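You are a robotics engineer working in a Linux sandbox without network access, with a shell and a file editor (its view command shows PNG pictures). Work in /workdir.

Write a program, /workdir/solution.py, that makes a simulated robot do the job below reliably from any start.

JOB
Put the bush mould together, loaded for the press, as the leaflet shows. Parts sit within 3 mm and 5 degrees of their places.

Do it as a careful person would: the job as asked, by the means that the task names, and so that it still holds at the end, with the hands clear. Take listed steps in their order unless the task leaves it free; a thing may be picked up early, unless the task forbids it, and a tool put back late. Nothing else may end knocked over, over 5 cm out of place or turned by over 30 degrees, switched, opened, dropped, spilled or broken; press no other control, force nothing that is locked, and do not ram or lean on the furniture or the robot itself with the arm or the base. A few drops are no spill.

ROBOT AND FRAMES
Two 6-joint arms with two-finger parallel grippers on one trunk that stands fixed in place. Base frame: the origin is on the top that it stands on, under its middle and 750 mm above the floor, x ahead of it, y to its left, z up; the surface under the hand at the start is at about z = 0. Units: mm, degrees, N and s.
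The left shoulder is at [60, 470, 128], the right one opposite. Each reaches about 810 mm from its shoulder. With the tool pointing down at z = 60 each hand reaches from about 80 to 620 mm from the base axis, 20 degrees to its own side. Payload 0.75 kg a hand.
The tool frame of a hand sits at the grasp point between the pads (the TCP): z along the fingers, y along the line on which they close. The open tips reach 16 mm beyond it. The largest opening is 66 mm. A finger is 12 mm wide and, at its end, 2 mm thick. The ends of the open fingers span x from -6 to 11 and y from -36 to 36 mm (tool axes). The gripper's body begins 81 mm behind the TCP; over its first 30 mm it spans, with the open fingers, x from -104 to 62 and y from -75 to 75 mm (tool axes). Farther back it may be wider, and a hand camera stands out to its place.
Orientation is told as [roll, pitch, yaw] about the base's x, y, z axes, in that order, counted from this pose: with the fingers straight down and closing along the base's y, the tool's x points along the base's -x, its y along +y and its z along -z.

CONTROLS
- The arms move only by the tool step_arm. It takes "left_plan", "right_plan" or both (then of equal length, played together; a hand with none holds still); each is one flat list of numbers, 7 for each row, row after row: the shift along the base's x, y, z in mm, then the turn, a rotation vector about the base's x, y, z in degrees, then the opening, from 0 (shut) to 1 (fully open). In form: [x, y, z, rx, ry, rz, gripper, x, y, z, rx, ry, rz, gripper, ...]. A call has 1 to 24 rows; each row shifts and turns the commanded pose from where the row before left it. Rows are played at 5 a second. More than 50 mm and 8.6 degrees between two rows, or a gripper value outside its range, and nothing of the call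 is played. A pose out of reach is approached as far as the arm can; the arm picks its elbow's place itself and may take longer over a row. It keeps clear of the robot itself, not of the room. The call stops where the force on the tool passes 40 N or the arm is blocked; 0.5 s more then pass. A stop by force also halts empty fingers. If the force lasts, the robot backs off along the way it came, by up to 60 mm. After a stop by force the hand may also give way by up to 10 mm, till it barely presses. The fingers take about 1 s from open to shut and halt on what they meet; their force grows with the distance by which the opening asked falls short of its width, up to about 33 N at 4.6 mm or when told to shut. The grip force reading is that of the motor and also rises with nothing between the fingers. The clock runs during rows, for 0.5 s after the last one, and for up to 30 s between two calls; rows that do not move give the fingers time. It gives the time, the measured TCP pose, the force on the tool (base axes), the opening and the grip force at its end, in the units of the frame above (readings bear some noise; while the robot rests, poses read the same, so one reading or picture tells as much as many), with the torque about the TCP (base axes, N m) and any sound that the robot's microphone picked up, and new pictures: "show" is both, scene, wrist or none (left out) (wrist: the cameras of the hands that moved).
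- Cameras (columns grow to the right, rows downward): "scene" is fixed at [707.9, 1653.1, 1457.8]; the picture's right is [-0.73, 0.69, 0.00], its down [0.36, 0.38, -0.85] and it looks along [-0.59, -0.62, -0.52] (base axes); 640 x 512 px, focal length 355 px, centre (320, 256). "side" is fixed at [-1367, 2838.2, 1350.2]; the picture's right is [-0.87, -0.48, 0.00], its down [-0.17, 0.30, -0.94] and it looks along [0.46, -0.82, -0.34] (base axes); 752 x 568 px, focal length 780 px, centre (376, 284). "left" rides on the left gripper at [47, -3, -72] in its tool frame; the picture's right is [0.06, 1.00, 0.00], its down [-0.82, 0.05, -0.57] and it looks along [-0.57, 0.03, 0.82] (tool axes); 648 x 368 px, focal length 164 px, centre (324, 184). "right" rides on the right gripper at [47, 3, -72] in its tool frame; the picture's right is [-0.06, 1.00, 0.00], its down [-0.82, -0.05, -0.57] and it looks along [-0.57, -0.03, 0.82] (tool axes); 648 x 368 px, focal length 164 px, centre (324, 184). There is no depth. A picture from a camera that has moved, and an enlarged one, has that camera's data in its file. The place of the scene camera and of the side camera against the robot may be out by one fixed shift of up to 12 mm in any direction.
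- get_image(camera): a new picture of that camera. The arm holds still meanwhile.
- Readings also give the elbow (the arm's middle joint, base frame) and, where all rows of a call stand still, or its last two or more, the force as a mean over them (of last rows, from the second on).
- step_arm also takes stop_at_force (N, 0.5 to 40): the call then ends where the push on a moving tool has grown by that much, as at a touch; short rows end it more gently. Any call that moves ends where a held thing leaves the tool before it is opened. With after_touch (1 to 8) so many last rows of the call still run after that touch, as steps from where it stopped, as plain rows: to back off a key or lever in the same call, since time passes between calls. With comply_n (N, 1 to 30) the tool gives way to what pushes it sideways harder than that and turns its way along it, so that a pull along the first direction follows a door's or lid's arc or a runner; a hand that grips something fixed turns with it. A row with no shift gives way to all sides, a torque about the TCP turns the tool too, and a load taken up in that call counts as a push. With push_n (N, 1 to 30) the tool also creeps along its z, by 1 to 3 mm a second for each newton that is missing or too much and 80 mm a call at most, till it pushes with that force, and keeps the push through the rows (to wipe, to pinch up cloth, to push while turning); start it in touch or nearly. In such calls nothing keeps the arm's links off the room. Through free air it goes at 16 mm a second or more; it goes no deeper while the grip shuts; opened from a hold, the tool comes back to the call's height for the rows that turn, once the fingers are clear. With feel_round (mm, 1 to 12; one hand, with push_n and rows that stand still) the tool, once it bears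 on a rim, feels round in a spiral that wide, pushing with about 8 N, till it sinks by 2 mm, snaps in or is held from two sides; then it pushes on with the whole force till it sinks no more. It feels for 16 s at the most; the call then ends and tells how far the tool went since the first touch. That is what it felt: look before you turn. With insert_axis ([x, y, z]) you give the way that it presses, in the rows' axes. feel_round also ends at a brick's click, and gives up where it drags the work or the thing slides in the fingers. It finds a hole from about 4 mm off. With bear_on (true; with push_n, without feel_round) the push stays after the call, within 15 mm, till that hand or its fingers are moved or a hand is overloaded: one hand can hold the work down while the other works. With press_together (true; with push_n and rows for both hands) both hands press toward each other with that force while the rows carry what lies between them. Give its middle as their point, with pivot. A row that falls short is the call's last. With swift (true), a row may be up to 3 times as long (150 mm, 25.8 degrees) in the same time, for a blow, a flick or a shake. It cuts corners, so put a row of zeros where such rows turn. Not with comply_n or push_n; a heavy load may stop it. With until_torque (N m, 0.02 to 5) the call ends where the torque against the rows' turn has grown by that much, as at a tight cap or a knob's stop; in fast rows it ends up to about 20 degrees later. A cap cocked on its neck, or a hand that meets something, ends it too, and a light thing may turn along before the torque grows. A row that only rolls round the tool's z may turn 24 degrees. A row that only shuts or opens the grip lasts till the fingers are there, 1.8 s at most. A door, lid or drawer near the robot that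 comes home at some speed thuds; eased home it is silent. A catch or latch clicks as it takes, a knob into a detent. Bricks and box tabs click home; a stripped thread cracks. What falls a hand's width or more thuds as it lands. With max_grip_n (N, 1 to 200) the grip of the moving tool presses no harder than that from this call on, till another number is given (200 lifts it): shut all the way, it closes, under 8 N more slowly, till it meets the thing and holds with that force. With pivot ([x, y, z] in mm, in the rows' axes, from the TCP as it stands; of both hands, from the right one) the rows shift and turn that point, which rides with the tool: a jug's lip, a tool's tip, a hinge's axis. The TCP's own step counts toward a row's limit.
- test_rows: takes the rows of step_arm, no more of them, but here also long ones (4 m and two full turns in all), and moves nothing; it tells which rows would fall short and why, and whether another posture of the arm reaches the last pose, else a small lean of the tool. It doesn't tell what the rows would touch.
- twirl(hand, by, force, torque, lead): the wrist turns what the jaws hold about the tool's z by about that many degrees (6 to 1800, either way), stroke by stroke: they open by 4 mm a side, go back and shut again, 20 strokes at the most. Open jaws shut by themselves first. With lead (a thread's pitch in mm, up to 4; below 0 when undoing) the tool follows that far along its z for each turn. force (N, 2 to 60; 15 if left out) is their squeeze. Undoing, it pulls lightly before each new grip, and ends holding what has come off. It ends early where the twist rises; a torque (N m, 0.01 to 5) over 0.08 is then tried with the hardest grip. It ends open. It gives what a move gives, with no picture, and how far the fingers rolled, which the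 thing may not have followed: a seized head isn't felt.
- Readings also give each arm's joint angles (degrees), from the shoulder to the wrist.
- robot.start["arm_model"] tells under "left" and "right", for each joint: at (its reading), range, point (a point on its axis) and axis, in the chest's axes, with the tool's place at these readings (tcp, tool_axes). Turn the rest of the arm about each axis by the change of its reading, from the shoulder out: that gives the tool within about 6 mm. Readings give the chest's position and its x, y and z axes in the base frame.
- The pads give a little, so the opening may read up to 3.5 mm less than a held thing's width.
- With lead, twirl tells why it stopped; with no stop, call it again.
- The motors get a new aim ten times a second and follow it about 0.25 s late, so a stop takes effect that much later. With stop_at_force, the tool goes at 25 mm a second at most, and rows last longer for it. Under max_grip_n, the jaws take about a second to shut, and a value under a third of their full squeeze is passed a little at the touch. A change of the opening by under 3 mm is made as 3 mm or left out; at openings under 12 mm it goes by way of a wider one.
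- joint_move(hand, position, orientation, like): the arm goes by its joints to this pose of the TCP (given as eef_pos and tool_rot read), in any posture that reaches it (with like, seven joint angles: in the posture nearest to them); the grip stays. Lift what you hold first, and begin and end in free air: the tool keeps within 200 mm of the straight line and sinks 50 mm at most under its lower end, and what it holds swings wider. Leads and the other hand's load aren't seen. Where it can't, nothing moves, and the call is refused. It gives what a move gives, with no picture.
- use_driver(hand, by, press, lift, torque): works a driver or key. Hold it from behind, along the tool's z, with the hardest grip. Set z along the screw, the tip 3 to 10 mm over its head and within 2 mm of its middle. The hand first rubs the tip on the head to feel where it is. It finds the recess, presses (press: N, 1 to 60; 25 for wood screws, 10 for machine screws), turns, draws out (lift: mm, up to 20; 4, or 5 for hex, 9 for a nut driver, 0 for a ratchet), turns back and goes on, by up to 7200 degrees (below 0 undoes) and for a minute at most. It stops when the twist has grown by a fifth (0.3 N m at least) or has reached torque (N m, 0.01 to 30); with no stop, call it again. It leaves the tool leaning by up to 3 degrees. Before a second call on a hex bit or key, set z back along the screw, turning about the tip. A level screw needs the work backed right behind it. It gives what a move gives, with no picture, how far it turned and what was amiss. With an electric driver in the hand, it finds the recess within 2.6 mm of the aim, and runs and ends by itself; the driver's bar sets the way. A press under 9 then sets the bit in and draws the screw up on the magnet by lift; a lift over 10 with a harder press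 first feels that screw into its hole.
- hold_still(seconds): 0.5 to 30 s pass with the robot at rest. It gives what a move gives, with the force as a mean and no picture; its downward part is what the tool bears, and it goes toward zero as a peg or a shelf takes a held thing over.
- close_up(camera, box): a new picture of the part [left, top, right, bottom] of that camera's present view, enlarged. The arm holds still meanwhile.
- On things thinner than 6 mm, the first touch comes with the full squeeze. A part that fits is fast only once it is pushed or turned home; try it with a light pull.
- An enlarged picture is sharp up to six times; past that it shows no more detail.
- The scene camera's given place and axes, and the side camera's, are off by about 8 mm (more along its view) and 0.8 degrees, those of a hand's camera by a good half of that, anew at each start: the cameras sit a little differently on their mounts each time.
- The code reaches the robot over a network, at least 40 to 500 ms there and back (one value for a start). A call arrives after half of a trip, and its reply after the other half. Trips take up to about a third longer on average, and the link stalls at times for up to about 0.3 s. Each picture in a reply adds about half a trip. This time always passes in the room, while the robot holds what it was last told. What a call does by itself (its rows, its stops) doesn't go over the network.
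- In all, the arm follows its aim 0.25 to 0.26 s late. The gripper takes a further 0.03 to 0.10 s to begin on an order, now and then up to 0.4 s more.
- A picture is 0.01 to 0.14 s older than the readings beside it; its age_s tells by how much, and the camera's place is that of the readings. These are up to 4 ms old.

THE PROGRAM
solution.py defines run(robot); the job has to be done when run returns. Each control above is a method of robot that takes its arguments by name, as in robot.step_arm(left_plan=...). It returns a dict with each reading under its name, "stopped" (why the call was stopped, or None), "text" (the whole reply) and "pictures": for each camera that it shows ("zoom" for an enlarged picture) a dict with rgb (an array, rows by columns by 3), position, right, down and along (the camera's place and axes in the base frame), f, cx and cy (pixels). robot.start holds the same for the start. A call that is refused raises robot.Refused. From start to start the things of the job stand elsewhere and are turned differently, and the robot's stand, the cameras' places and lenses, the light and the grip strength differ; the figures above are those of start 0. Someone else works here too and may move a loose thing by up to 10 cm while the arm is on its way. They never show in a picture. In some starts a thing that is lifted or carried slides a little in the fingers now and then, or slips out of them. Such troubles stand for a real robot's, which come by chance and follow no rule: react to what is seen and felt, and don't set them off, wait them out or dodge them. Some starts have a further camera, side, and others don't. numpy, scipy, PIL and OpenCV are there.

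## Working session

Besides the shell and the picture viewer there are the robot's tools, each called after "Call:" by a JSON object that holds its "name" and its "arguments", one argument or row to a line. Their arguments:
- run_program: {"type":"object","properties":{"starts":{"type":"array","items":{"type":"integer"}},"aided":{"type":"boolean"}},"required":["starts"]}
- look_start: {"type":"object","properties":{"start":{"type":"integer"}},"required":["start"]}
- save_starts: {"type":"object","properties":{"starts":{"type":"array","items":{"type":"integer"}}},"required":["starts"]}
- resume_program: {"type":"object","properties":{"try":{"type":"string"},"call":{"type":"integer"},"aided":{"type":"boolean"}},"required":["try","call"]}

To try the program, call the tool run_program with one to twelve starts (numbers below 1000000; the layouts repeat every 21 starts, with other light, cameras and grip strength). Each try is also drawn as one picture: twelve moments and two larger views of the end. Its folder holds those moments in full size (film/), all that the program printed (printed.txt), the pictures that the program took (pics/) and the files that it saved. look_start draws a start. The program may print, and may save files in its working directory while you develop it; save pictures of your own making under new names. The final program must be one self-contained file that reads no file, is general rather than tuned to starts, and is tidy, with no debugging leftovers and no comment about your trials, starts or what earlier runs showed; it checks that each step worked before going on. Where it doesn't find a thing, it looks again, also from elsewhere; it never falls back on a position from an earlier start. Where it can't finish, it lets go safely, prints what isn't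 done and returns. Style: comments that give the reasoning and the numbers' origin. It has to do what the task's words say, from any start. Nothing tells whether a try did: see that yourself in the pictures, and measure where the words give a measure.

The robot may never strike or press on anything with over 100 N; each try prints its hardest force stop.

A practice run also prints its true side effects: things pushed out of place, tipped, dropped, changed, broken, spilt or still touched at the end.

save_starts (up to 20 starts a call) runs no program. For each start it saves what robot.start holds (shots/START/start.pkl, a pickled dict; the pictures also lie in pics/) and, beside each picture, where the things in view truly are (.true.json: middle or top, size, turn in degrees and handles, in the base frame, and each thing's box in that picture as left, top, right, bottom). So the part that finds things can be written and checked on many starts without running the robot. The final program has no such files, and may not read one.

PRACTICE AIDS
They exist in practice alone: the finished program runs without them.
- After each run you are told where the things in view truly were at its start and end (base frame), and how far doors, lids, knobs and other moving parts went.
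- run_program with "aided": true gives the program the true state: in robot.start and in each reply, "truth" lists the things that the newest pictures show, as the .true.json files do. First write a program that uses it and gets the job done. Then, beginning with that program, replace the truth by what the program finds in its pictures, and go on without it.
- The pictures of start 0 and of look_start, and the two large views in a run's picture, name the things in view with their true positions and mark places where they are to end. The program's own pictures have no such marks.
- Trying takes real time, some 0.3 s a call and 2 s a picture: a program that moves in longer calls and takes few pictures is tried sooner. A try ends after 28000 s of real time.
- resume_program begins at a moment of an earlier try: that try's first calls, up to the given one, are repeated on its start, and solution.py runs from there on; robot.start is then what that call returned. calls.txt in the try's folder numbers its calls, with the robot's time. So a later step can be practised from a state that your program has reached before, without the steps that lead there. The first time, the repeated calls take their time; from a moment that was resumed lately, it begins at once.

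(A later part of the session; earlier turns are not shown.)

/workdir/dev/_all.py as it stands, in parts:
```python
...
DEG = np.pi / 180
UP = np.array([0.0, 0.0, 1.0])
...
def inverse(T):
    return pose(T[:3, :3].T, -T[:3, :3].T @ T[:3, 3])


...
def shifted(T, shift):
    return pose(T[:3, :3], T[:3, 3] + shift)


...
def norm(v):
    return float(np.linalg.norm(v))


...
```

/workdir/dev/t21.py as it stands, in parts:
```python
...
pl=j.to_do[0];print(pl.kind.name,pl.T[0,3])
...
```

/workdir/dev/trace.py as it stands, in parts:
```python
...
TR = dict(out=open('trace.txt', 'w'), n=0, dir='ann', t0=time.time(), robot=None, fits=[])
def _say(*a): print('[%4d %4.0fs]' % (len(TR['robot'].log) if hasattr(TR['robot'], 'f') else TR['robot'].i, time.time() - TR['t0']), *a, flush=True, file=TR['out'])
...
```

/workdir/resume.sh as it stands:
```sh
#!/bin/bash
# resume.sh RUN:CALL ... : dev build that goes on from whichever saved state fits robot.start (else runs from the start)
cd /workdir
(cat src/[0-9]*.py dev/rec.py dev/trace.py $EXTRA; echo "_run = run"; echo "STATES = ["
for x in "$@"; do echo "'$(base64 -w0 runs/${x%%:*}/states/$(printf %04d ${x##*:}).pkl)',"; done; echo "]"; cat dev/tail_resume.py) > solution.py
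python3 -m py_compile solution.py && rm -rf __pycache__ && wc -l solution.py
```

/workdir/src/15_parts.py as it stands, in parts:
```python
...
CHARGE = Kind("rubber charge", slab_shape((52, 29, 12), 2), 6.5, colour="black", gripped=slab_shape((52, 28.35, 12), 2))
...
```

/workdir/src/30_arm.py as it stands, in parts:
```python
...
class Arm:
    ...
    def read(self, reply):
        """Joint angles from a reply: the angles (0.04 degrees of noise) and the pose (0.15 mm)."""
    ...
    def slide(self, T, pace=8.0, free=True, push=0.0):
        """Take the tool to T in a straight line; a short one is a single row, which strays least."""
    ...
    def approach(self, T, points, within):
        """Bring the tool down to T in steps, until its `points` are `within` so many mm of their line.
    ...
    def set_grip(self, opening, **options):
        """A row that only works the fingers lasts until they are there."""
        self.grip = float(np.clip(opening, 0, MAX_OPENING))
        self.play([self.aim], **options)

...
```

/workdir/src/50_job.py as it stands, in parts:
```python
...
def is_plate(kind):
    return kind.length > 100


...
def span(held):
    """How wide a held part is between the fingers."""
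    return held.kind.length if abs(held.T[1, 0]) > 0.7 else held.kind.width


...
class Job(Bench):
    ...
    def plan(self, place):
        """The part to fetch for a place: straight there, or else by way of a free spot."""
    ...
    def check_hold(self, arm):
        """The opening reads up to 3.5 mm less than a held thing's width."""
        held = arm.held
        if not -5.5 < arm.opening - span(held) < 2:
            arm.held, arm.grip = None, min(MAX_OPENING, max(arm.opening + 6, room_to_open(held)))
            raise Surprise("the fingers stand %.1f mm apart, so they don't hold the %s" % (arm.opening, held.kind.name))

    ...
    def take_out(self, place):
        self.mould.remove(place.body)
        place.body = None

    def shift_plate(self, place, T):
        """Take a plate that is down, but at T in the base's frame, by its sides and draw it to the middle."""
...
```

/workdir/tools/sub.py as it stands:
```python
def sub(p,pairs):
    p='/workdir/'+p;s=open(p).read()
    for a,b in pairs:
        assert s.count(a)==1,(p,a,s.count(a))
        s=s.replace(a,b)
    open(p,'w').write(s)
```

```bash
cd /workdir; cat src/30_arm.py
```

```text
# ---------------------------------------------------------------- an arm

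JOINTS = [0, 1, 3, 4, 5, 6]         # the third of the seven readings is a dummy
# Half the band in which each joint stays put by friction, and the band's middle (measured with
# 2 mm steps). The shoulder's are for the wrist 400 mm out, and grow with that distance.
FRICTION = np.array([0.14, 0.64, 0.38, 0.15, 0.15, 0.13]) * DEG
SAG = np.array([0, -0.8, -0.37, 0, 0, 0]) * DEG
# How far a joint gives for each N mm, from its lag under a load and against a stop.
GIVE = np.array([0.25, 0.25, 0.2, 0.4, 0.4, 1.0]) * DEG / 1000
# How far off the readings may be: six joint zeros, the camera's mount, the arm's foot.
ERROR_SPREAD = np.r_[np.array([1, 1, 1, 3, 2, 2]) * DEG, [0.4 * DEG] * 3, [4.0] * 3,
                     [0.3 * DEG] * 3, 3.0, 3.0, 1.0]
# Joint ranges clear of the postures in which a small step of the tool is a large one of the
# joints: the arm stretched or folded, the wrist straight or over the shoulder.
EASY = np.array([(-60, -58, 16, -100, 20, -180), (150, 180, 166, 100, 180, 180)])
REST = 1        # rows without a shift that end a move, as the arm follows 0.25 s late


class Arm:
    """One arm: where its tool truly is, and moves that allow for its joints' friction."""

    def __init__(self, robot, name):
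        self.robot, self.name = robot, name
        self.side = 1 if name == "left" else -1
        start, model = robot.start, robot.start["arm_model"][name]
        chest = pose(np.array(start["chest axes"]).T, start["chest position"])
        self.axes = unit(np.array(model["axis"])[JOINTS] @ chest[:3, :3].T)
        self.points = apply(chest, np.array(model["point"])[JOINTS])
        self.zero = np.array(model["at"])[JOINTS] * DEG
        low, high = np.array(model["range"])[JOINTS].T
        self.limits = np.array([np.maximum(low + 4, EASY[0]), np.minimum(high - 4, EASY[1])]) * DEG
        u, _, v = np.linalg.svd(np.array(model["tool_axes"]).T)
        self.home = chest @ pose(u @ v, model["tcp"])
        self.shoulder = self.points[1]
        self.read(start)
        picture = start["pictures"][name]
        u, _, v = np.linalg.svd(np.array([picture[k] for k in ("right", "down", "along")]).T)
        self.told_mount = inverse(self.home) @ pose(u @ v, picture["position"])
        self.set_errors(np.zeros(18))
        self.aim, self.aim_known = None, False
        self.grip = MAX_OPENING
        self.held = None        # a Body, with its pose in the tool frame
        # Command minus reading for each joint: the band's middle and half width, learnt on the way.
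        self.band = np.c_[SAG, FRICTION]
        self.doubt = np.array([np.diag([0.7 * DEG, 0.3 * h]) ** 2 for h in FRICTION])
        self.heading = np.zeros(6)

    # -- kinematics

    def chain(self, q):
        """The tool pose that joint readings q stand for, and its Jacobian as nudges."""
        R, t, axes, points = np.eye(3), np.zeros(3), [], []
        for axis, point, angle in zip(self.axes, self.points, q - self.zero):
            axes.append(R @ axis)
            points.append(R @ point + t)
            R = R @ turn(axis * angle)
            t = points[-1] - R @ point
        T = pose(R, t) @ self.home
        return T, np.c_[axes, np.cross(axes, T[:3, 3] - points)].T

    def set_errors(self, errors):
        self.errors = errors
        self.mount = nudge(self.told_mount, errors[6:12])
        foot = pose(p=self.points[0])
        self.foot = nudge(foot, errors[12:]) @ inverse(foot)

    def tool(self, q=None):
        """Where the tool truly is at readings q (now, if none are given)."""
        return self.foot @ self.chain((self.q if q is None else q) + self.errors[:6])[0]

    def solve(self, T, seed=None):
        """The readings at which the tool truly is at T, or None if it can't get there."""
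        goal = inverse(self.foot) @ T
        q = self.rough(goal) if seed is None else seed + self.errors[:6]
        if q is None:
            return None
        for _ in range(12):
            now, J = self.chain(q)
            miss = gap(goal, now)
            if norm(miss[3:]) < 0.02 and norm(miss[:3]) < 1e-4:
                q = q - self.errors[:6]
                return q if self.slack(q) > 0 else None
            q = q + np.clip(np.linalg.lstsq(J, miss, rcond=None)[0], -0.5, 0.5)
        return None

    def wrist(self, T):
        """From the shoulder to the wrist, with the tool at T."""
        return apply(T @ inverse(self.home), self.points[4]) - self.shoulder

    def rough(self, T):
        """Elbow-up joint angles for T in closed form, taking the links' offsets as small."""
        wrist = self.wrist(T)
        upper, fore = self.points[2] - self.shoulder, self.points[4] - self.points[2]
        a, b, c = norm(upper), norm(fore), norm(wrist)
        if not 0.2 * (a + b) < c < a + b - 1:
            return None

        def rise(v):
            return np.arctan2(v[2], norm(v[:2]))

        lift = rise(wrist) + np.arccos((a * a + c * c - b * b) / (2 * a * c))
        bend = np.arccos((c * c - a * a - b * b) / (2 * a * b))
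        q = self.zero.copy()
        q[0] += self.axes[0, 2] * wrap(np.arctan2(wrist[1], wrist[0]) - np.arctan2(fore[1], fore[0]))
        q[1] -= lift - np.arctan2(upper[2], upper[:2] @ unit(fore[:2]))
        q[2] += bend - np.arccos(unit(upper) @ unit(fore))
        for _ in range(6):
            now, J = self.chain(q)
            q[3:] += np.clip(np.linalg.lstsq(J[:3, 3:], gap(T, now)[:3], rcond=None)[0], -0.8, 0.8)
        q[5] = wrap(q[5])
        return q

    def slack(self, q):
        """Degrees left to the nearest of the limits that this program keeps to."""
        return np.minimum(q - self.limits[0], self.limits[1] - q).min() / DEG

    # -- moves

    def read(self, reply):
        """Joint angles from a reply: the angles (0.04 degrees of noise) and the pose (0.15 mm)."""
        name = self.name
        q = np.array(reply[name + "_joint angles"])[JOINTS] * DEG
        R = Rotation.from_euler("xyz", reply[name + "_tool_rot"], degrees=True).as_matrix()
        T, J = self.chain(q)
        weights = 1 / np.r_[[0.04 * DEG] * 3, [0.15] * 3] ** 2
        miss = gap(pose(R @ FINGERS_DOWN, reply[name + "_eef_pos"]), T)
        self.q = q + np.linalg.solve(J.T * weights @ J + np.eye(6) / (0.04 * DEG) ** 2, J.T * weights @ miss)
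        self.opening = reply[name + "_opening"]
        self.force = np.array(reply[name + "_contact_force"])

    def play(self, aims, rest=REST, **options):
        """Send commanded poses as rows."""
        rows, aim = [], self.aim
        for new in list(aims) + [aims[-1]] * rest:
            step = gap(new, aim)
            parts = int(max(norm(step[3:]) / 48, norm(step[:3]) / (8.3 * DEG))) + 1
            rows += [np.r_[step[3:] / parts, step[:3] / parts / DEG, self.grip / MAX_OPENING]] * parts
            aim = new
        for i in range(0, len(rows), 24):
            reply = self.robot.step_arm(**{self.name + "_plan": np.ravel(rows[i:i + 24]).tolist()}, **options)
            self.read(reply)
            short = [line for line in reply["text"].splitlines() if "out of reach" in line]
            if reply["stopped"] or short:
                self.aim, self.aim_known = self.chain(self.q + self.band[:, 0] * self.lever(self.q))[0], False
                raise Trouble("the %s arm was stopped: %s" % (self.name, reply["stopped"] or short[0]))
        self.aim = aim

    def lever(self, q):
        return np.array([1, max(0.4, norm(self.wrist(self.chain(q)[0])[:2]) / 400), 1, 1, 1, 1])

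    def follow(self, path, rest=REST, free=True, push=0.0):
        """Take the joints through the readings in `path`, a row each.

        A joint trails its command by the edge of its friction band, so the command leads by
        that much in the direction in which the joint has to go. It also leads by what each
        joint gives under the load, less a `push` (N) that then acts straight down. After a move
        through `free` air, what the joints still trail by corrects the bands.
        """
        begin, last, aims = self.q.copy(), self.q, []
        lift = (self.held.kind.weight if self.held else 0) - push
        for q in path:
            moving = np.abs(q - last) > 0.02 * DEG
            self.heading = np.where(moving, np.sign(q - last), self.heading)
            last = np.where(moving, q, last)
            command = q + (self.band[:, 0] + self.heading * self.band[:, 1]) * self.lever(q)
            aims.append(self.chain(command + GIVE * self.chain(q)[1][5] * lift)[0])
        self.play(aims, rest)
        if free and self.aim_known:
            self.learn((command - self.q) / self.lever(self.q), np.abs(self.q - begin).max())

    def learn(self, lag, travel):
        """A Kalman step for each joint's band; the bands drift with the posture."""
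        drift = 0.15 * DEG + min(0.02 * travel, 0.2 * DEG)
        for j in range(6):
            P = self.doubt[j] + np.diag([drift, 0.15 * drift]) ** 2
            H = np.array([1.0, self.heading[j]])
            gain = P @ H / (H @ P @ H + (0.05 * DEG) ** 2)
            self.band[j] += gain * (lag[j] - H @ self.band[j])
            self.doubt[j] = P - np.outer(gain, H @ P)
        self.band[:, 1] = np.clip(self.band[:, 1], 0.3 * FRICTION, 2 * FRICTION)

    def timed(self, corners, pace, start=None):
        """Rows along straight joint moves through `corners`: at most `pace` mm or pace / 5
        degrees of the tool to a row, easing in and out."""
        corners = np.array([self.q if start is None else start] + list(corners))
        steps = [gap(self.tool(b), self.tool(a)) for a, b in zip(corners, corners[1:])]
        turns = np.abs(np.diff(corners, axis=0)).max(1) / DEG
        marks = np.r_[0, np.cumsum([max(norm(s[3:]), 5 * t, 1e-6) for s, t in zip(steps, turns)])]
        count = int(marks[-1] / pace) + 3
        speed = np.minimum(1, np.minimum(np.arange(count) + 1, count - np.arange(count) - 0.5) / 2.5)
        at = np.cumsum(speed) / speed.sum() * marks[-1]
        return np.array([np.interp(at, marks, column) for column in corners.T]).T

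    def reach(self, T, seed=None):
        q = self.solve(T, seed)
        if q is None:
            raise Trouble("a pose is out of the %s arm's reach" % self.name)
        return q

    def slide(self, T, pace=8.0, free=True, push=0.0):
        """Take the tool to T in a straight line; a short one is a single row, which strays least."""
        begin, path = self.tool(), [self.q]
        way = gap(T, begin)
        count = int(max(norm(way[3:]), 200 * norm(way[:3])) / pace) + 1
        for i in range(1, count + 1):
            path.append(self.reach(nudge(begin, way * i / count), path[-1]))
        self.follow(path[1:], REST + (pace > 8), free, push)

    def step(self, T, points, free=True, push=0.0):
        """One short row towards T that puts the tool's `points` on their vertical lines.

        To turn back one of the three large joints, its command has to jump across the friction
        band (10 mm and more at the tool), and it lands a millimetre off. So these only go on,
        and the wrist makes up the rest by leaning the tool some tenths of a degree.
        """
        now, J = self.tool(), self.chain(self.q + self.errors[:6])[1]
        rows, wanted = [J[:3] / (0.7 * DEG)], [gap(T, now)[:3] / (0.7 * DEG)]
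        for point in points:
            weights = 1 / np.array([0.15, 0.15, 0.7])
            rows.append(weights[:, None] * (J[3:] + np.cross(J[:3].T, now[:3, :3] @ point).T))
            wanted.append(weights * (apply(T, point) - apply(now, point)))
        going = self.heading * (1, 1, 1, 0, 0, 0)
        bounds = np.where(going > 0, 0, -np.inf), np.where(going < 0, 0, np.inf)
        change = lsq_linear(np.vstack(rows), np.concatenate(wanted), bounds, "bvls").x
        self.follow([self.q + change], REST + 1, free, push)

    def off_line(self, T, points):
        """How far the tool's `points` are beside where they would be at T."""
        return np.linalg.norm((apply(self.tool(), points) - apply(T, points))[:, :2], axis=1).max()

    def approach(self, T, points, within):
        """Bring the tool down to T in steps, until its `points` are `within` so many mm of their line.

        Every joint arrives from the side from which it will go on downwards: what it trails by
        at one step is what it will trail by at the next.
        """
        first = self.reach(shifted(T, 6 * UP), self.q)
        ahead = self.reach(T, first) - first
        side = np.where(np.abs(ahead) > 0.03 * DEG, np.sign(ahead), np.where(first > self.q, 1, -1))
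        run_up = side * np.maximum(np.abs(ahead), 0.3 * DEG)
        self.follow(np.vstack([self.timed([first - 1.5 * run_up], 14), first - np.outer((0.9, 0.3), run_up)]))
        for height in (3,) + (0,) * 7:
            self.step(shifted(T, height * UP), points)
            if not height and self.off_line(T, points) < within and self.tool()[2, 3] < T[2, 3] + 2:
                break
        if max(self.off_line(T, points), self.tool()[2, 3] - T[2, 3]) > 7:
            raise Surprise("the %s hand meets something on its way down" % self.name)

    def haul(self, shift, push=0.0):
        """Take the fingertips sideways against friction. The soft joints pull with about 1 N for
        each mm by which the command leads, so that lead is built up by a mm at a time."""
        goal, lead = shifted(self.tool(), shift), np.zeros(3)
        for _ in range(10):
            self.step(shifted(goal, lead), [TIP], False, push)
            miss = (apply(goal, TIP) - apply(self.tool(), TIP)) * (1, 1, 0)
            if norm(miss) < 0.7:
                break
            lead += miss / max(1.0, norm(miss))
        self.relax()

    def relax(self):
        """Take any push off, lest the hand drop when it lets go."""
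        self.follow([self.q], free=False)

    def reset_aim(self):
        """Rows shift a commanded pose that no reading tells. After a joint move it is known."""
        self.aim = self.chain(self.q + self.band[:, 0] * self.lever(self.q))[0]
        angles = Rotation.from_matrix(self.aim[:3, :3] @ FINGERS_DOWN).as_euler("xyz", degrees=True)
        self.read(self.robot.joint_move(hand=self.name, position=self.aim[:3, 3].tolist(), orientation=angles.tolist(),
                                        like=np.insert(self.q / DEG, 2, 0).tolist()))
        self.aim_known = True

    def set_grip(self, opening, **options):
        """A row that only works the fingers lasts until they are there."""
        self.grip = float(np.clip(opening, 0, MAX_OPENING))
        self.play([self.aim], **options)

    # -- pictures

    def picture(self, points=None, margin=12.0):
        """A picture enlarged on `points` and `margin` mm round them (six times at the most)."""
        if points is None:
            return View(self, self.robot.get_image(camera=self.name)["pictures"][self.name])
        local = apply(inverse(self.tool() @ self.mount), points)
        depth = np.maximum(local[:, 2:], 20)
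        uv, edge = local[:, :2] / depth * FOCAL + (WIDTH / 2, HEIGHT / 2), margin * FOCAL / depth
        size = np.array([WIDTH, HEIGHT])
        low, high = np.clip((uv - edge).min(0), 0, size), np.clip((uv + edge).max(0), 0, size)
        half = max(1 / 6, ((high - low) / size).max()) * size / 2
        return self.enlarged(np.clip((low + high) / 2, half, size - half), half)

    def enlarged(self, middle, half):
        box = [int(round(v)) for v in np.r_[middle - half, middle + half]]
        return View(self, self.robot.close_up(camera=self.name, box=box)["pictures"]["zoom"])


def calibrate(arms, sightings, fingertips, base):
    """Fit both arms' errors and the base's pose to what the cameras saw.

    `sightings` are (view, match) of the mould base and `fingertips` the same of the hands' own
    fingers; each match holds its pose and information relative to the camera.
    """
    def residuals(x):
        for i, arm in enumerate(arms):
            arm.set_errors(x[18 * i:18 * i + 18] * ERROR_SPREAD)
        T = flat(x[36], x[37], base[2, 3], x[38] / 100)
        out = [x[:36]]
        out += [root @ gap(inverse(view.arm.tool(view.q) @ view.arm.mount) @ T, seen)
                for view, seen, root in sightings]
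        out += [root @ gap(inverse(view.arm.mount), seen) for view, seen, root in fingertips]
        return np.concatenate(out)

    start = np.r_[np.concatenate([arm.errors / ERROR_SPREAD for arm in arms]), base[:2, 3], 100 * yaw_of(base)]
    result = least_squares(residuals, start, loss="soft_l1", f_scale=2.5, max_nfev=12)
    residuals(result.x)     # leaves the arms with the errors that were found
    return flat(result.x[36], result.x[37], base[2, 3], result.x[38] / 100)


def sighting(view, match):
    """A match relative to its camera, with the root of its information for `calibrate`.

    The readings' own noise (0.2 mm, 0.05 degrees) limits what one picture can tell.
    """
    to_camera = np.kron(np.eye(2), view.camera[:3, :3].T)
    lever = np.eye(6)
    lever[3:, :3] = np.cross(np.eye(3), match.T[:3, 3] - view.camera[:3, 3]).T
    noise = lever @ np.diag(np.r_[[0.05 * DEG] * 3, [0.2] * 3] ** 2) @ lever.T
    covariance = np.linalg.inv(match.information + 1e-6 * np.eye(6)) + noise
    root = np.linalg.cholesky(np.linalg.inv(to_camera @ covariance @ to_camera.T)).T
    return view, inverse(view.camera) @ match.T, root
```

```bash
cd /workdir; diff -r dev/src_036 src | head -250; cat dev/x_cock.py dev/x_empty.py dev/tail_resume.py dev/trace.py; ls runs | tail -30
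```

```text
diff -r dev/src_036/15_parts.py src/15_parts.py
74a75
> PLATES = (CAVITY_PLATE, POT_PLATE, PLUNGER_PLATE)
diff -r dev/src_036/30_arm.py src/30_arm.py
248a249,260
>     def haul(self, shift, push=0.0):
>         """Take the fingertips sideways against friction. The soft joints pull with about 1 N for
>         each mm by which the command leads, so that lead is built up by a mm at a time."""
>         goal, lead = shifted(self.tool(), shift), np.zeros(3)
>         for _ in range(10):
>             self.step(shifted(goal, lead), [TIP], False, push)
>             miss = (apply(goal, TIP) - apply(self.tool(), TIP)) * (1, 1, 0)
>             if norm(miss) < 0.7:
>                 break
>             lead += miss / max(1.0, norm(miss))
>         self.relax()
> 
diff -r dev/src_036/40_bench.py src/40_bench.py
27a28,34
> def is_other_plate(kind, match, views, others):
>     """The three plates have the same outline, so each one passes fairly well for the others."""
>     return kind in PLATES and any(
>         fit(other.shape, shifted(match.T, (other.height - kind.height) / 2 * UP), views, LYING_FLAT, 2.5, 0.7, others).merit()
>         > match.merit() for other in PLATES if other is not kind)
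> 
> 
172c179
<                     and has_colour(kind, match.T, views, known)):
---
>                     and has_colour(kind, match.T, views, known) and not is_other_plate(kind, match, views, known)):
190,192c197,199
<     def identify(self, views, wanted):
<         """Find the mould, the scenery and the `wanted` parts; returns those that are missing."""
<         mould = Assembly(self.mould)
---
>     def identify(self, views, places):
>         """Find the mould, the scenery and the parts for `places`; returns those that are missing."""
>         mould, wanted = Assembly(self.mould), [place.kind for place in places]
220c227,232
<         # What has slipped from a hand may lie on its side, or on top of something.
---
>         # What has slipped from a hand may have dropped into its place, or lie on its side or on top of something.
>         for place in places[:1]:
>             for shifts in ([flat(x, 0) for x in (0, 6, -6)], [flat(0, 0, z) for z in np.arange(5, place.entry, 5)]):
>                 if missing(place.kind):
>                     starts = [self.base @ place.T @ shift for shift in shifts]
>                     self.loose += self.recognise(place.kind, starts, views, 1, within=self.built())
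233c245
<     def take_stock(self, wanted):
---
>     def take_stock(self, places):
239c251
<             if not self.identify(views, wanted):
---
>             if not self.identify(views, places):
diff -r dev/src_036/50_job.py src/50_job.py
345,346c345,346
<     def lower(self, arm, goal):
<         """Straight down to `goal`; tells whether the tool got there, give or take 3 mm.
---
>     def lower(self, arm, goal, is_well=lambda: True):
>         """Straight down to `goal`, while all is well; tells whether the tool got there, give or take 3 mm.
354c354
<         while push <= 8 and height > 1.5:
---
>         while push <= 8 and height > 1.5 and is_well():
359a360,381
>     def thread(self, arm, place, seat):
>         """Lower a plate along the guide pins to `seat`; tells whether it got there.
> 
>         Where one hole catches, the plate turns between the pads, and from 3.3 degrees on (1.4 mm
>         of play in 24) it wedges. So it is seen before each step, and at 2 degrees its lower end
>         is raised again.
>         """
>         def ends():
>             self.check_hold(arm)
>             self.look_in_hand(arm, arm.picture())
>             return apply(arm.tool() @ arm.held.T, [(x, 0, 0) for x in GUIDE_X])[:, 2] - seat[2, 3]
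> 
>         for _ in range(4):
>             if self.lower(arm, seat @ inverse(arm.held.T), lambda: np.ptp(ends()) < 2 * DEG * np.ptp(GUIDE_X)):
>                 return True
>             height = ends().max()
>             arm.slide(shifted(seat @ inverse(arm.held.T), height * UP), 4, False)
>             # It may have caught on a pin's very top, or have left the hand at too steep a lean.
>             if height > place.entry - 3 or not self.plan_seat(arm, arm.held, place):
>                 break
>         return False
> 
382a405,406
>             elif is_plate(kind):
>                 is_in = self.enter(arm, mouth, leading, 0.9) and self.thread(arm, place, release @ arm.held.T)
384c408
<                 is_in = self.enter(arm, mouth, leading, 0.9 if is_plate(kind) else 0.6) and self.lower(arm, release)
---
>                 is_in = self.enter(arm, mouth, leading, 0.6) and self.lower(arm, release)
387,388c411
<                 place.body = Body(kind, plan.seat)
<                 self.mould.append(place.body)
---
>                 self.put(place, plan.seat)
417c440,441
<         view = arm.picture(apply(self.base @ place.T, cuboid(*zip(-half, half)).corners), 6)
---
>         points = apply(self.base @ place.T, cuboid(*zip(-half, half)).corners)
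>         view = arm.picture(np.vstack([points, apply(self.base, BASE.shape.corners())]) if is_plate(kind) else points, 6)
419c443,446
<         others, play = self.built(base)[:-1], 2.5 if kind is CHARGE else 0.6
---
>         if is_plate(kind):
>             # Pins and plates can lean together, so only the base itself tells where the place is.
>             base = fit(BASE.shape, base, [view], np.r_[[0.3 * DEG] * 3, 2, 2, 0.5], 2, 0.25, self.built(base)[1:]).T
>         others, play = self.built(base)[:-1], 2.5 if kind is CHARGE else 1.5 if is_plate(kind) else 0.6
466,474c493
<         # The soft joints pull with about 1 N for each mm of lead, so it is built up by a mm at a time.
<         goal, lead = shifted(arm.tool(), shift), np.zeros(3)
<         for _ in range(10):
<             arm.step(shifted(goal, lead), [TIP], False, 2.5)
<             miss = (apply(goal, TIP) - apply(arm.tool(), TIP)) * (1, 1, 0)
<             if norm(miss) < 0.7:
<                 break
<             lead += miss / max(1.0, norm(miss))
<         arm.relax()
---
>         arm.haul(shift, 2.5)
488c507,528
<     def verify(self, place):
---
>     def put(self, place, T):
>         place.body = Body(place.kind, T)
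>         self.mould.append(place.body)
> 
>     def take_out(self, place):
>         self.mould.remove(place.body)
>         place.body = None
> 
>     def shift_plate(self, place, T):
>         """Take a plate that is down, but at T in the base's frame, by its sides and draw it to the middle."""
>         seat, body = place.body.T, Body(place.kind, self.base @ T)
>         self.take_out(place)
>         self.loose.append(body)
>         plan = self.plan_pick(body, lambda arm, held: self.plan_seat(arm, held, place))
>         if not plan:
>             raise Surprise("neither hand gets at the %s" % place.kind.name)
>         self.pick(plan)
>         plan.arm.haul(self.base[:3, :2] @ (seat - T)[:2, 3])
>         self.put(place, seat)
>         self.let_go(plan.arm)
> 
>     def verify(self, place, shifts_left=3):
499a540,543
>             # What goes on a plate adds its own play, so a plate may use only half of the 3 mm.
>             if is_plate(kind) and abs(off[5]) < 2 and norm(off[3:5]) > 1.5 and shifts_left:
>                 self.shift_plate(place, match.T)
>                 return self.verify(place, shifts_left - 1)
502,503c546
<         self.mould.remove(place.body)
<         place.body = None
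---
>         self.take_out(place)
556c599,604
<             self.take_stock([later.kind for later in self.to_do if not later.body])
---
>             self.take_stock([later for later in self.to_do if not later.body])
>             # A part that slipped out over its place may have dropped right in; `verify` will tell.
>             for body in self.loose[:]:
>                 if body.kind is place.kind and not place.body and norm((body.T - self.base @ place.T)[:3, 3]) < 8:
>                     self.loose.remove(body)
>                     self.put(place, place.T)
# injected faults: each plate is cocked twice on its way down, and set down 2.5 mm off the middle
INJ = {}
_lower2 = Job.lower
def _l(s, arm, goal, is_well=lambda: True):
    kind = arm.held.kind
    if not is_plate(kind): return _lower2(s, arm, goal, is_well)
    n = INJ[kind] = INJ.get(kind, 0) + 1
    if n <= 2:
        h = arm.tool()[2, 3] - goal[2, 3]
        arm.slide(shifted(arm.tool(), -min(14, h / 3) * UP), 11, False)
        ang = (5 if n == 1 else -5) * DEG; c = (arm.tool() @ arm.held.T)[:3, 3]
        X = pose(p=c) @ pose(turn(ang * arm.tool()[:3, 1])) @ pose(p=-c)
        arm.slide(X @ arm.tool(), 4, False)
        arm.slide(shifted(arm.tool(), -6 * UP), 11, False, 6)
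        t = TR['robot'].get_image(camera=arm.name)['truth']; t = t['things'] if isinstance(t, dict) else t
        _say('INJECT cock', [(x['name'][:5], x['tilt'], x['foot_top_z']) for x in t if x['name'] in (kind.name, 'guide pin')], arm.force)
    r = _lower2(s, arm, goal, is_well)
    if r:
        arm.haul(s.base[:3, :2] @ np.array([(2.8, 0), (-2, 2), (-2.8, 0)][PLATES.index(kind)])); _say('INJECT offset')
    return r
Job.lower = _l
def _truth(s, r, c, *a):
    t = TR['robot'].truth; t = t['things'] if isinstance(t, dict) else t
    _say('TRUE', [(x['name'][:5], x['centre']) for x in t if x['name'] in ('mould base', a[1].kind.name)]) if is_plate(a[1].kind) else None
_wrap(Job, 'measure', _truth)
_fill2 = Job.fill
def _place_merit(s, pl, views):
    starts = [s.base @ pl.T @ flat(x, 0, z) for x in (0, 6, -6) for z in np.arange(0, pl.entry, 5)]
    known = s.bodies(); t = time.time()
    m = best(fit(pl.kind.shape, T, views, LYING_FLAT, 2.5, 0.7, known) for T in starts)
    return '%.2f colour %d other %d at %s (%.1fs)' % (m.merit(), has_colour(pl.kind, m.T, views, known), is_other_plate(pl.kind, m, views, known), (inverse(s.base @ pl.T) @ m.T)[:3, 3].round(1), time.time() - t)
def _f(s, pl):
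    _fill2(s, pl)
    i = s.to_do.index(pl); nxt = s.to_do[i + 1] if i + 1 < len(s.to_do) else None
    if nxt and nxt.kind is pl.kind and pl.T[0, 3] != 0 and pl.kind is not CHARGE: return
    views = s.survey(); s.mould.remove(pl.body)
    _say('FULL ', pl.kind.name, _place_merit(s, pl, views))
    s.mould.append(pl.body)
    if nxt:
        _say('EMPTY', nxt.kind.name, _place_merit(s, nxt, views))
        s.put(nxt, nxt.T)
        o = s.viewpoints((s.base @ nxt.T)[:3, 3], (8 if nxt.kind is CHARGE else 45) * DEG)[0]; s.travel(o.arm, o.tool)
        try: m = s.measure(o.arm, nxt); _say('CLOSE-EMPTY', nxt.kind.name, '%.2f' % m.merit(), _fmt(gap(m.T, nxt.T)))
        except Trouble as e: _say('CLOSE-EMPTY', e)
        s.take_out(nxt)
Job.fill = _f
def run(robot):
    robot = TR['robot'] = Recorder(robot); TR['t0'] = time.time()
    import base64
    st = robot.start

    if st.get('time_s', 99) > 1:
        states = [pickle.loads(base64.b64decode(s)) for s in STATES]
        if 'left_joint angles' in st:
            state = min(states, key=lambda d: sum(norm(a['q'] / DEG - np.array(st[a['name'] + '_joint angles'])[JOINTS]) for a in d['arms']))
        else: state = states[0]
        job = load_state(robot, state)
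        Job.__new__ = lambda cls, *a: job
        Job.__init__ = lambda s, r: None
        Job.calibrate = lambda s: None
    try: _run(robot)
    except Exception: print(traceback.format_exc()[-700:])
    _say('end')
# tracing: wraps Job methods, prints what they measured, saves annotated pictures
import builtins, sys
def print(*a, file=None, **k):
    builtins.print(*a, file=TR['out'], flush=True)
    if file is None: builtins.print(*a)
TR = dict(out=open('trace.txt', 'w'), n=0, dir='ann', t0=time.time(), robot=None, fits=[])
def _say(*a): print('[%4d %4.0fs]' % (len(TR['robot'].log) if hasattr(TR['robot'], 'f') else TR['robot'].i, time.time() - TR['t0']), *a, flush=True, file=TR['out'])
def _fmt(g): return '%s deg %s mm' % ((g[:3] / DEG).round(1), g[3:].round(1))
_fit = fit
def fit(shape, T, views, spread, reach=2.0, slop=0.25, others=(), prior=None):
    m = _fit(shape, T, views, spread, reach, slop, others, prior)
    if len(views) == 1: TR['fits'].append((shape, m, views[0], others, reach))
    return m
def _flush(name):
    fits, TR['fits'] = TR['fits'], []
    views = list(dict.fromkeys(f[2] for f in fits)); out = []
    for v in views:
        im = v.rgb.copy()
        for shape in dict.fromkeys(f[0] for f in fits if f[2] is v):
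            _, m, _, others, _ = max((f for f in fits if f[0] is shape and f[2] is v), key=lambda f: f[1].merit())
            out.append('%.2f/%d' % (m.merit(), m.count))
            P, uv, n = v.samples(shape, m.T, others)
            if len(P):
                off, st = v.edge_peaks(uv, n, 4); w = (st * np.exp(-.5 * (off / max(1, .25 * v.scale(m.T[:3, 3]))) ** 2)).max(1)
                for p, k in zip(uv, w): cv2.circle(im, (int(round(p[0])), int(round(p[1]))), 1, (0, 255, 0) if k > .4 else (255, 0, 0), -1)
        im = im[::-1, ::-1].copy(); cv2.putText(im, '%03d %s' % (TR['n'], name), (4, 16), 0, .5, (255, 0, 255), 1, cv2.LINE_AA)
        os.makedirs(TR['dir'], exist_ok=True); cv2.imwrite('%s/%03d_%s.jpg' % (TR['dir'], TR['n'], name.replace(' ', '_')), im[..., ::-1], [1, 92]); TR['n'] += 1
    return '#%d merits %s' % (TR['n'] - 1, ' '.join(out))
def _wrap(cls, name, after=None, before=None):
    f = getattr(cls, name)
    def g(self, *a, **k):
        ctx = before(self, *a) if before else None
        try: r = f(self, *a, **k)
        except Trouble as e:
            _say('  !', name, e, _flush(name + ' FAIL') if TR['fits'] else ''); raise
        if after: after(self, r, ctx, *a)
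        return r
    setattr(cls, name, g)
def _cal(s, r, c): TR['fits'] = []; _say('calibrated', s.base[:2, 3].round(1), round(yaw_of(s.base) / DEG, 1), [(a.errors / np.r_[[DEG]*9, 1, 1, 1, [DEG]*3, 1, 1, 1]).round(1).tolist() for a in s.arms])
_wrap(Bench, 'calibrate', _cal)
def _id(s, r, c, *a): TR['fits'] = []; _say('stock: missing', [k.name for k in r], s.base[:2, 3].round(1), [(b.kind.name, b.T[:3, 3].round().astype(int).tolist()) + (('lying',) if tilt_of(b.T) > .5 else ()) for b in s.scenery + s.loose])
_wrap(Bench, 'identify', _id)
_wrap(Job, 'plan', lambda s, p, c, pl: _say('PLAN', pl.kind.name, pl.T[0, 3], p.arm.name, 'from', p.body.T[:2, 3].round(), 'ease %.1f/%.1f lean %d' % (p.ease, p.then.ease, round(p.lean / DEG)), '' if hasattr(p.then, 'seat') else 'RELAY'))
_wrap(Job, 'look_at', lambda s, r, c, arm, b: _say('  look', _fmt(gap(b.T, c)), _flush('look ' + b.kind.name)), lambda s, arm, b: b.T)
_wrap(Job, 'pick', lambda s, r, c, p: _say('  picked: opening %.1f' % p.arm.opening, 'off', _fmt(gap(p.arm.held.T, grasp(p.body, p.yaw, p.lean)[1].T))))
_wrap(Job, 'look_in_hand', lambda s, r, c, arm, *a: _say('  in hand', _fmt(gap(arm.held.T, c))), lambda s, arm, *a: arm.held.T)
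_wrap(Job, 'aim', lambda s, r, c, arm, pl: _say('  aim: base', _fmt(gap(r[1], s.base)), _flush('aim ' + pl.kind.name), (arm.q / DEG).round()))
_wrap(Arm, 'approach', lambda s, r, c, T, *a: None)
_wrap(Arm, 'step', lambda s, r, c, T, P, *a: _say('    step off %.2f z %.1f' % (s.off_line(T, P), s.tool()[2, 3]), _fmt(gap(s.tool(), T)), 'F', s.force, a[1:] or ''))
_wrap(Arm, 'slide', lambda s, r, c, T, *a: _say('    slide z %.1f' % s.tool()[2, 3], _fmt(gap(s.tool(), T)), 'F', s.force, a[2:]) if len(a) > 2 else None)
_wrap(Job, 'lower', lambda s, r, c, arm, T, *a: _say('  lower:', r, _fmt(gap(arm.tool(), T)), 'F', arm.force))
def _meas(s, m, c, arm, pl):
    ms = [f[1] for f in TR['fits'] if f[0] is pl.kind.shape]
    _say('  SITS', pl.kind.name, _fmt(gap(m.T, pl.body.T)), 'home %.2f raised %.2f' % (ms[0].merit(), best(ms[1:]).merit()))
    TR['fits'] = [f for f in TR['fits'] if f[0] is not pl.kind.shape] + [(pl.kind.shape, Match(TR['base'] @ m.T, m.score, m.count)) + f[2:] for f in TR['fits'] if f[1] is m]
    _say('      ', _flush('verify ' + pl.kind.name))
_wrap(Job, 'measure', _meas)
_wrap(Job, 'verify')
_wrap(Job, 'look_at_mould', lambda s, r, *a: TR.update(base=r))
_wrap(Job, 'enter', lambda s, r, c, arm, T, *a: _say('  enter:', r))
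_wrap(Job, 'stand', lambda s, r, c, *a: _say('  stood', _flush('stand')))
_wrap(Bench, 'travel', lambda s, r, c, arm, T: _say('    travel off', _fmt(gap(arm.tool(), T))) if norm(gap(arm.tool(), T)[3:]) > 6 else None)

KINDS = {k.name: k for k in list(globals().values()) if isinstance(k, Kind)}
def _pack(b): return None if b is None else (b.kind.name, b.T)
def _unpack(b): return None if b is None else Body(KINDS[b[0]], b[1])
def dump_state(s):
    arms = [{k: _pack(v) if k == 'held' else v for k, v in a.__dict__.items() if k != 'robot'} for a in s.arms]
    return dict(arms=arms, base=s.base, floor=s.floor, surveys=s.surveys, stock_known=s.stock_known, left=len(s.to_do), placed=s.to_do[0].body is not None,
                active=s.active and s.active.name, **{k: [_pack(b) for b in getattr(s, k)] for k in ('own', 'mould', 'scenery', 'loose')})
def load_state(robot, d):
    s = Job.__new__(Job); s.robot = robot; s.arms = []; s.tried = []; s.misses = []; s.enough = FOUND
    for a in d['arms']:
        arm = Arm.__new__(Arm); arm.__dict__.update(a, robot=robot, held=_unpack(a['held'])); s.arms.append(arm)
    for k in ('base', 'floor', 'surveys', 'stock_known'): setattr(s, k, d[k])
    for k in ('own', 'mould', 'scenery', 'loose'): setattr(s, k, [_unpack(b) for b in d[k]])
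    s.to_do = leaflet_places()[-d['left']:]; s.active = next((a for a in s.arms if a.name == d['active']), None)
    if d['placed']: s.to_do[0].body = s.mould[-1]
    return s
def _save(s, pl):
    if hasattr(TR['robot'], 'f'):
        os.makedirs('states', exist_ok=True); pickle.dump(dump_state(s), open('states/%04d.pkl' % len(TR['robot'].log), 'wb'))
_wrap(Job, 'fill', None, _save)
def _ch(s, r, c):
    t = TR['robot'].truth if hasattr(TR['robot'], 'f') else None; t = (t['things'] if isinstance(t, dict) else t) or []
    pot = [x for x in t if x['name'] == 'pot plate']
    true = [(apply(inverse(flat(*pot[0]['centre'][:2], 0, yaw_of(s.base))), x['centre'])[:2].round(1).tolist(), float(np.round(wrap(x['yaw'] - yaw_of(s.base) / DEG, 180), 1))) for x in t if x['name'] == 'rubber charge' and x['centre'][2] > 50] if pot else ''
    TR['fits'] = []
    _say('  CHARGES', [((-s.base[:3, :3].T @ d)[:2].round(1).tolist(), float(np.round(wrap(yaw_of(T) - yaw_of(s.base), np.pi) / DEG, 1))) for T, d in r], 'true', true)
_wrap(Job, 'measure_charges', _ch)
_wrap(Job, 'drag', lambda s, r, c, T, d: _say('  dragged', (s.base[:3, :3].T @ d).round(1)))
_wrap(Job, 'thread', lambda s, r, c, *a: _say('  thread:', r, _flush('thread')))
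_wrap(Job, 'shift_plate', lambda s, r, c, pl, T: _say('  SHIFTED', (pl.T - T)[:2, 3].round(1)))
028_start20
029_start113
030_start113
031_start113
032_start18
033_start18
034_start18
035_start16
036_start116
036_start117
036_start118
036_start119
036_start120
036_start121
036_start122
036_start123
036_start124
036_start125
036_start134
036_start147
037_start116
038_start116
039_start116
040_start116
041_start116
042_start116
042_start125
043_start116
044_start125
045_start116
```

```bash
cd /workdir/tools; python3 - <<'E'
from sub import sub
s = open('../src/50_job.py').read()
a = s.index('    def shift_plate'); b = s.index('    def verify')
old_shift = s[a:b]
sub('src/50_job.py', [
 (old_shift, ''),
 ('def verify(self, place, shifts_left=3):', 'def verify(self, place):'),
 ('''            # What goes on a plate adds its own play, so a plate may use only half of the 3 mm.
            if is_plate(kind) and abs(off[5]) < 2 and norm(off[3:5]) > 1.5 and shifts_left:
                self.shift_plate(place, match.T)
                return self.verify(place, shifts_left - 1)
            if norm(off[3:]) < 2.5 and norm(off[:2] if kind.is_round else off[:3]) < 4 * DEG:
''', '''            # A small part is measured against the plate it sits in, which leaves less for its own share.
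            if norm(off[3:]) < (3 if is_plate(kind) else 2.5) and norm(off[:2] if kind.is_round else off[:3]) < 4 * DEG:
'''),
 ('''    def take_out(self, place):
        self.mould.remove(place.body)
        place.body = None

''', ''),
 ('''        self.take_out(place)
''', '''        self.mould.remove(place.body)
        place.body = None
'''),
])
E
cd ..; sed -i '/shift_plate/d' dev/trace.py; grep -n "take_out\|shift_plate\|haul" src/*; ls runs/042_start116/states runs/042_start125/states; grep -E "PLAN" runs/042_start116/trace.txt | head -30; cat dev/rec.py
```

```text
src/30_arm.py:249:    def haul(self, shift, push=0.0):
src/50_job.py:493:        arm.haul(shift, 2.5)
runs/042_start116/states:
0041.pkl
0096.pkl
0153.pkl
0184.pkl
0242.pkl
0308.pkl
0340.pkl
0397.pkl
0465.pkl

runs/042_start125/states:
0041.pkl
0113.pkl
0168.pkl
0236.pkl
0263.pkl
0330.pkl
0386.pkl
0410.pkl
0471.pkl
0532.pkl
[  72  139s] PLAN guide pin 86.0 right from [391. -89.] ease 21.1/21.2 lean 0 
[  96  187s] PLAN guide pin -86.0 left from [380. 119.] ease 21.2/21.2 lean 0 
[ 153  261s] PLAN core pin 47.0 left from [156. 213.] ease 19.2/17.2 lean 0 
[ 184  311s] PLAN core pin 0.0 left from [309.   8.] ease 21.1/21.2 lean 0 
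[ 242  386s] PLAN core pin -47.0 right from [ 536. -286.] ease 16.1/15.2 lean -34 
[ 308  493s] PLAN inner tube 47.0 left from [402. 223.] ease 20.6/20.0 lean 0 
[ 340  549s] PLAN inner tube 0.0 left from [208. 179.] ease 21.2/21.2 lean 0 
[ 397  631s] PLAN inner tube -47.0 left from [143. 111.] ease 20.6/20.0 lean 0 
[ 465  740s] PLAN cavity plate 0.0 right from [ 166. -286.] ease 20.7/20.4 lean 0 

# ================================================================ dev only
import pickle, time, traceback, os
np.set_printoptions(precision=2, suppress=True, linewidth=200)
class Recorder:
    """logs every call; pictures are kept as png bytes"""
    def __init__(s, robot):
        s._r = robot; s.start = robot.start; s.Refused = robot.Refused; s.log = []; s.truth = robot.start.get('truth'); s.tag = ''
        s.f = open('log.pkl', 'wb'); pickle.dump(s.pack(robot.start), s.f)
    def pack(s, r):
        r = dict(r)
        if r.get('pictures'):
            r['pictures'] = {k: dict(v, rgb=cv2.imencode('.png', np.asarray(v['rgb']))[1]) for k, v in r['pictures'].items()}
        return r
    def __getattr__(s, name):
        def call(**kw):
            r = getattr(s._r, name)(**kw)
            s.last = r; s.log.append(name)
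            if r.get('truth') is not None: s.truth = r['truth']
            pickle.dump((name, kw, s.pack(r), s.tag), s.f); s.f.flush()
            return r
        return call
```

```bash
cd /workdir; grep -E "INJECT|TRUE|SITS|SHIFT|thread|!" runs/045_start116/trace.txt | cut -c1-220 | head -50; cat src/15_parts.py | sed -n 30,85p
```

```text
[  23   42s] INJECT cock [('guide', 1, [7.0, 94.0]), ('guide', 1, [7.0, 94.0]), ('cavit', 3, [75.0, 109.0])] [ 0.8  2.3 -1.4]
[  30   61s] INJECT cock [('guide', 2, [7.0, 95.0]), ('guide', 2, [7.0, 95.0]), ('cavit', 2, [64.0, 96.0])] [ 0.5  1.8 -1.4]
[  90  187s] INJECT offset
[  90  187s]   thread: True #28 merits 0.71/317 0.71/317 0.74/317 0.75/317 0.73/317 0.73/317 0.74/317 0.75/317 0.76/317 0.74/317 0.75/317 0.76/317 0.76/317 0.76/317 0.75/317 0.75/317 0.76/317 0.75/317 0.72/317 0.71/317 0
[  95  201s]   SITS cavity plate [-0.8  0.   0.1] deg [ 0.6 -0.3 -0.3] mm home 0.60 raised 0.60
[  95  201s] TRUE [('mould', [230.0, 26.0, 12.0]), ('cavit', [229.0, 25.0, 36.0])]
[ 131  308s]   SITS outer shell [-0.1 -0.1 -0. ] deg [ 0.5 -0.3  0.1] mm home 0.61 raised 0.61
[ 155  352s]   SITS outer shell [-0.1  0.1 -0. ] deg [ 0.1 -0.1 -0. ] mm home 0.61 raised 0.50
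[ 186  447s]   SITS outer shell [-0.1 -0.1  0. ] deg [ 0.3 -0.2  0. ] mm home 0.62 raised 0.60
[ 207  499s] INJECT cock [('guide', 0, [7.0, 94.0]), ('guide', 0, [7.0, 94.0]), ('pot p', 3, [55.0, 86.0])] [ 0.7 -2.  -0.4]
[ 214  530s] INJECT cock [('guide', 0, [7.0, 94.0]), ('guide', 0, [7.0, 94.0]), ('pot p', 0, [48.0, 68.0])] [-1.1  3.4 10. ]
[ 225  606s] INJECT offset
[ 225  606s]   thread: True #42 merits 0.82/331 0.82/331
[ 230  619s]   SITS pot plate [-0.7  0.4  0.1] deg [-0.1 -0.1 -0.1] mm home 0.80 raised 0.81
[ 230  619s] TRUE [('mould', [230.0, 26.0, 12.0]), ('pot p', [229.0, 27.0, 58.0])]
[ 248  654s]   SITS rubber charge [-0.   0.   0.3] deg [-0.8 -0.   0. ] mm home 0.69 raised 0.72
[ 272  700s]   SITS rubber charge [0.  0.  0.7] deg [ 0.1  0.4 -0. ] mm home 0.82 raised 0.75
[ 300  776s] INJECT cock [('guide', 1, [7.0, 94.0]), ('guide', 1, [7.0, 94.0]), ('plung', 4, [61.0, 97.0])] [1.1 2.9 2.9]
[ 306  817s] INJECT offset
[ 306  817s]   thread: True #52 merits 0.72/157
[ 311  830s]   SITS plunger plate [-0.2  0.1 -0.3] deg [-1.1  0.1 -0. ] mm home 0.77 raised 0.77
[ 311  830s] TRUE [('mould', [230.0, 26.0, 12.0]), ('plung', [229.0, 27.0, 75.0])]

def pot_plate_shape():
    shape, (x, y) = plate_shape(204, 56, -10, 10, holes(GUIDE_X, 17.4)), np.array(POT) / 2
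    rim = np.array([(x, y, 10), (x, -y, 10), (-x, -y, 10), (-x, y, 10)])
    for i in range(4):
        shape.line(rim[i - 1], rim[i], UP, UP)
    shape.solids = [cuboid((-102, 102), (-28, 28), (-10, 10 - POT_DEPTH))]
    for side in (1, -1):
        shape.solids += [cuboid((side * x, side * 102), (-28, 28), (-10, 10)),
                         cuboid((-x, x), (side * y, side * 28), (-10, 10))]
    return shape


def plunger_plate_shape():
    shape = plate_shape(204, 56, 1, 11, holes(GUIDE_X, 17.4))
    shape.solids.append(cuboid((-59, 59), (-18, 18), (-11, 1)))
    return shape


def leaflet_shape():
    """An A3 sheet with a printed frame, leaning back on a prop; x points away from the reader."""
    shape, rise, front = Shape(4.0), unit(np.array([135.0, 0, 265])), (-0.89, 0, 0.45)
    for margin in (0, 8.5):
        ends = [margin * rise + (0, side * (210 - margin), 0) for side in (1, -1)]
        shape.line(*ends, front, front)
        for end in ends:
            shape.line(end, end + 250 * rise, front, front)
    shape.solids.append(Solid([(x, y, z) for x, z in ((-3, 0), (132, 265), (193, 0)) for y in (-213, 213)]))
    return shape


def solid_shape(*solids):
    shape = Shape(0)
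    shape.solids = list(solids)
    return shape


BASE = Kind("mould base", plate_shape(220, 90, -12, 12, holes(GUIDE_X, 16.9) + holes(CORE_X, 12.9)))
GUIDE_PIN = Kind("guide pin", Turned(16, 87, 2.5), 20, 1.3, is_round=True)
CORE_PIN = Kind("core pin", Turned(12, 40.5, 1.5), 16, is_round=True)
TUBE = Kind("inner tube", Turned(19, 24, 0.65, 12.6), 14, colour="brass", is_round=True)
SHELL = Kind("outer shell", Turned(36, 24, 0.85, 30.3), 9, colour="black", is_round=True)
CAVITY_PLATE = Kind("cavity plate", plate_shape(204, 56, -12, 12, holes(GUIDE_X, 17.4) + holes(CORE_X, 37.4)), 18, 4.9)
POT_PLATE = Kind("pot plate", pot_plate_shape(), 16, 4.4)
PLUNGER_PLATE = Kind("plunger plate", plunger_plate_shape(), 14, 4.4)
PLATES = (CAVITY_PLATE, POT_PLATE, PLUNGER_PLATE)
CHARGE = Kind("rubber charge", slab_shape((52, 29, 12), 2), 6.5, colour="black", gripped=slab_shape((52, 28.35, 12), 2))
LEAFLET = Kind("leaflet", leaflet_shape())
BLOCK = Kind("pin block", plate_shape(250, 48, -10, 10, []))
BLOCK_PLACES = [flat(x, 0, -4 + GUIDE_PIN.height / 2) for x in (104, -104)]
MAST = Kind("mast", solid_shape(post((0, 0, 49), (0, 52, 49)), post((0, 50, 43), (0, 118, 34)),
                                post((0, 100, 24), (-150, 620, 24))))
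# With the margin that the robot's own guard keeps round it, as test_rows tells it.
ARM_FOOT = Kind("arm's foot", solid_shape(post((0, 0, 112), (0, 110, 112), (0, 145, 100), (0, 185, 76), (0, 205, 40))))
```

```bash
cd /workdir; cat > dev/x_drop.py <<'E'
# injected faults: the first part of each kind is let fall just after it has entered, the second one just over its place
INJ = {}
_enter2 = Job.enter
def _tr(arm, kind):
    t = TR['robot'].get_image(camera=arm.name)['truth']; t = t['things'] if isinstance(t, dict) else t
    return [(x['centre'], x['tilt']) for x in t if x['name'] == kind.name]
def _drop(s, arm, why):
    kind = arm.held.kind
    arm.set_grip(span(arm.held) + 6, rest=3); arm.set_grip(0, rest=2)
    _say('INJECT drop', why, kind.name, 'opening', arm.opening, _tr(arm, kind))
def _e(s, arm, mouth, leading, within):
    kind = arm.held.kind; key = (kind, s.to_do[0].T[0, 3])
    first = key not in INJ
    if first: INJ[key] = sum(k[0] is kind for k in INJ)
    if first and INJ[key] == 1:
        arm.approach(shifted(mouth, 2.5 * UP), leading, within); _drop(s, arm, 'over'); s.check_hold(arm)
    r = _enter2(s, arm, mouth, leading, within)
    if first and INJ[key] == 0 and r: _drop(s, arm, 'in')
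    return r
Job.enter = _e
_aim2 = Job.aim
def _a(s, arm, pl):
    r = _aim2(s, arm, pl)
    if pl.kind is CHARGE and 'c' not in INJ.setdefault((0, 0), []):
        INJ[(0, 0)].append('c'); plan, base = r
        arm.slide(shifted(base @ plan.seat @ inverse(arm.held.T), (plan.height + 6) * UP)); _drop(s, arm, 'over')
    return r
Job.aim = _a
E
EXTRA=dev/x_drop.py ./resume.sh 042_start116:153
```

```text
2075 solution.py
```

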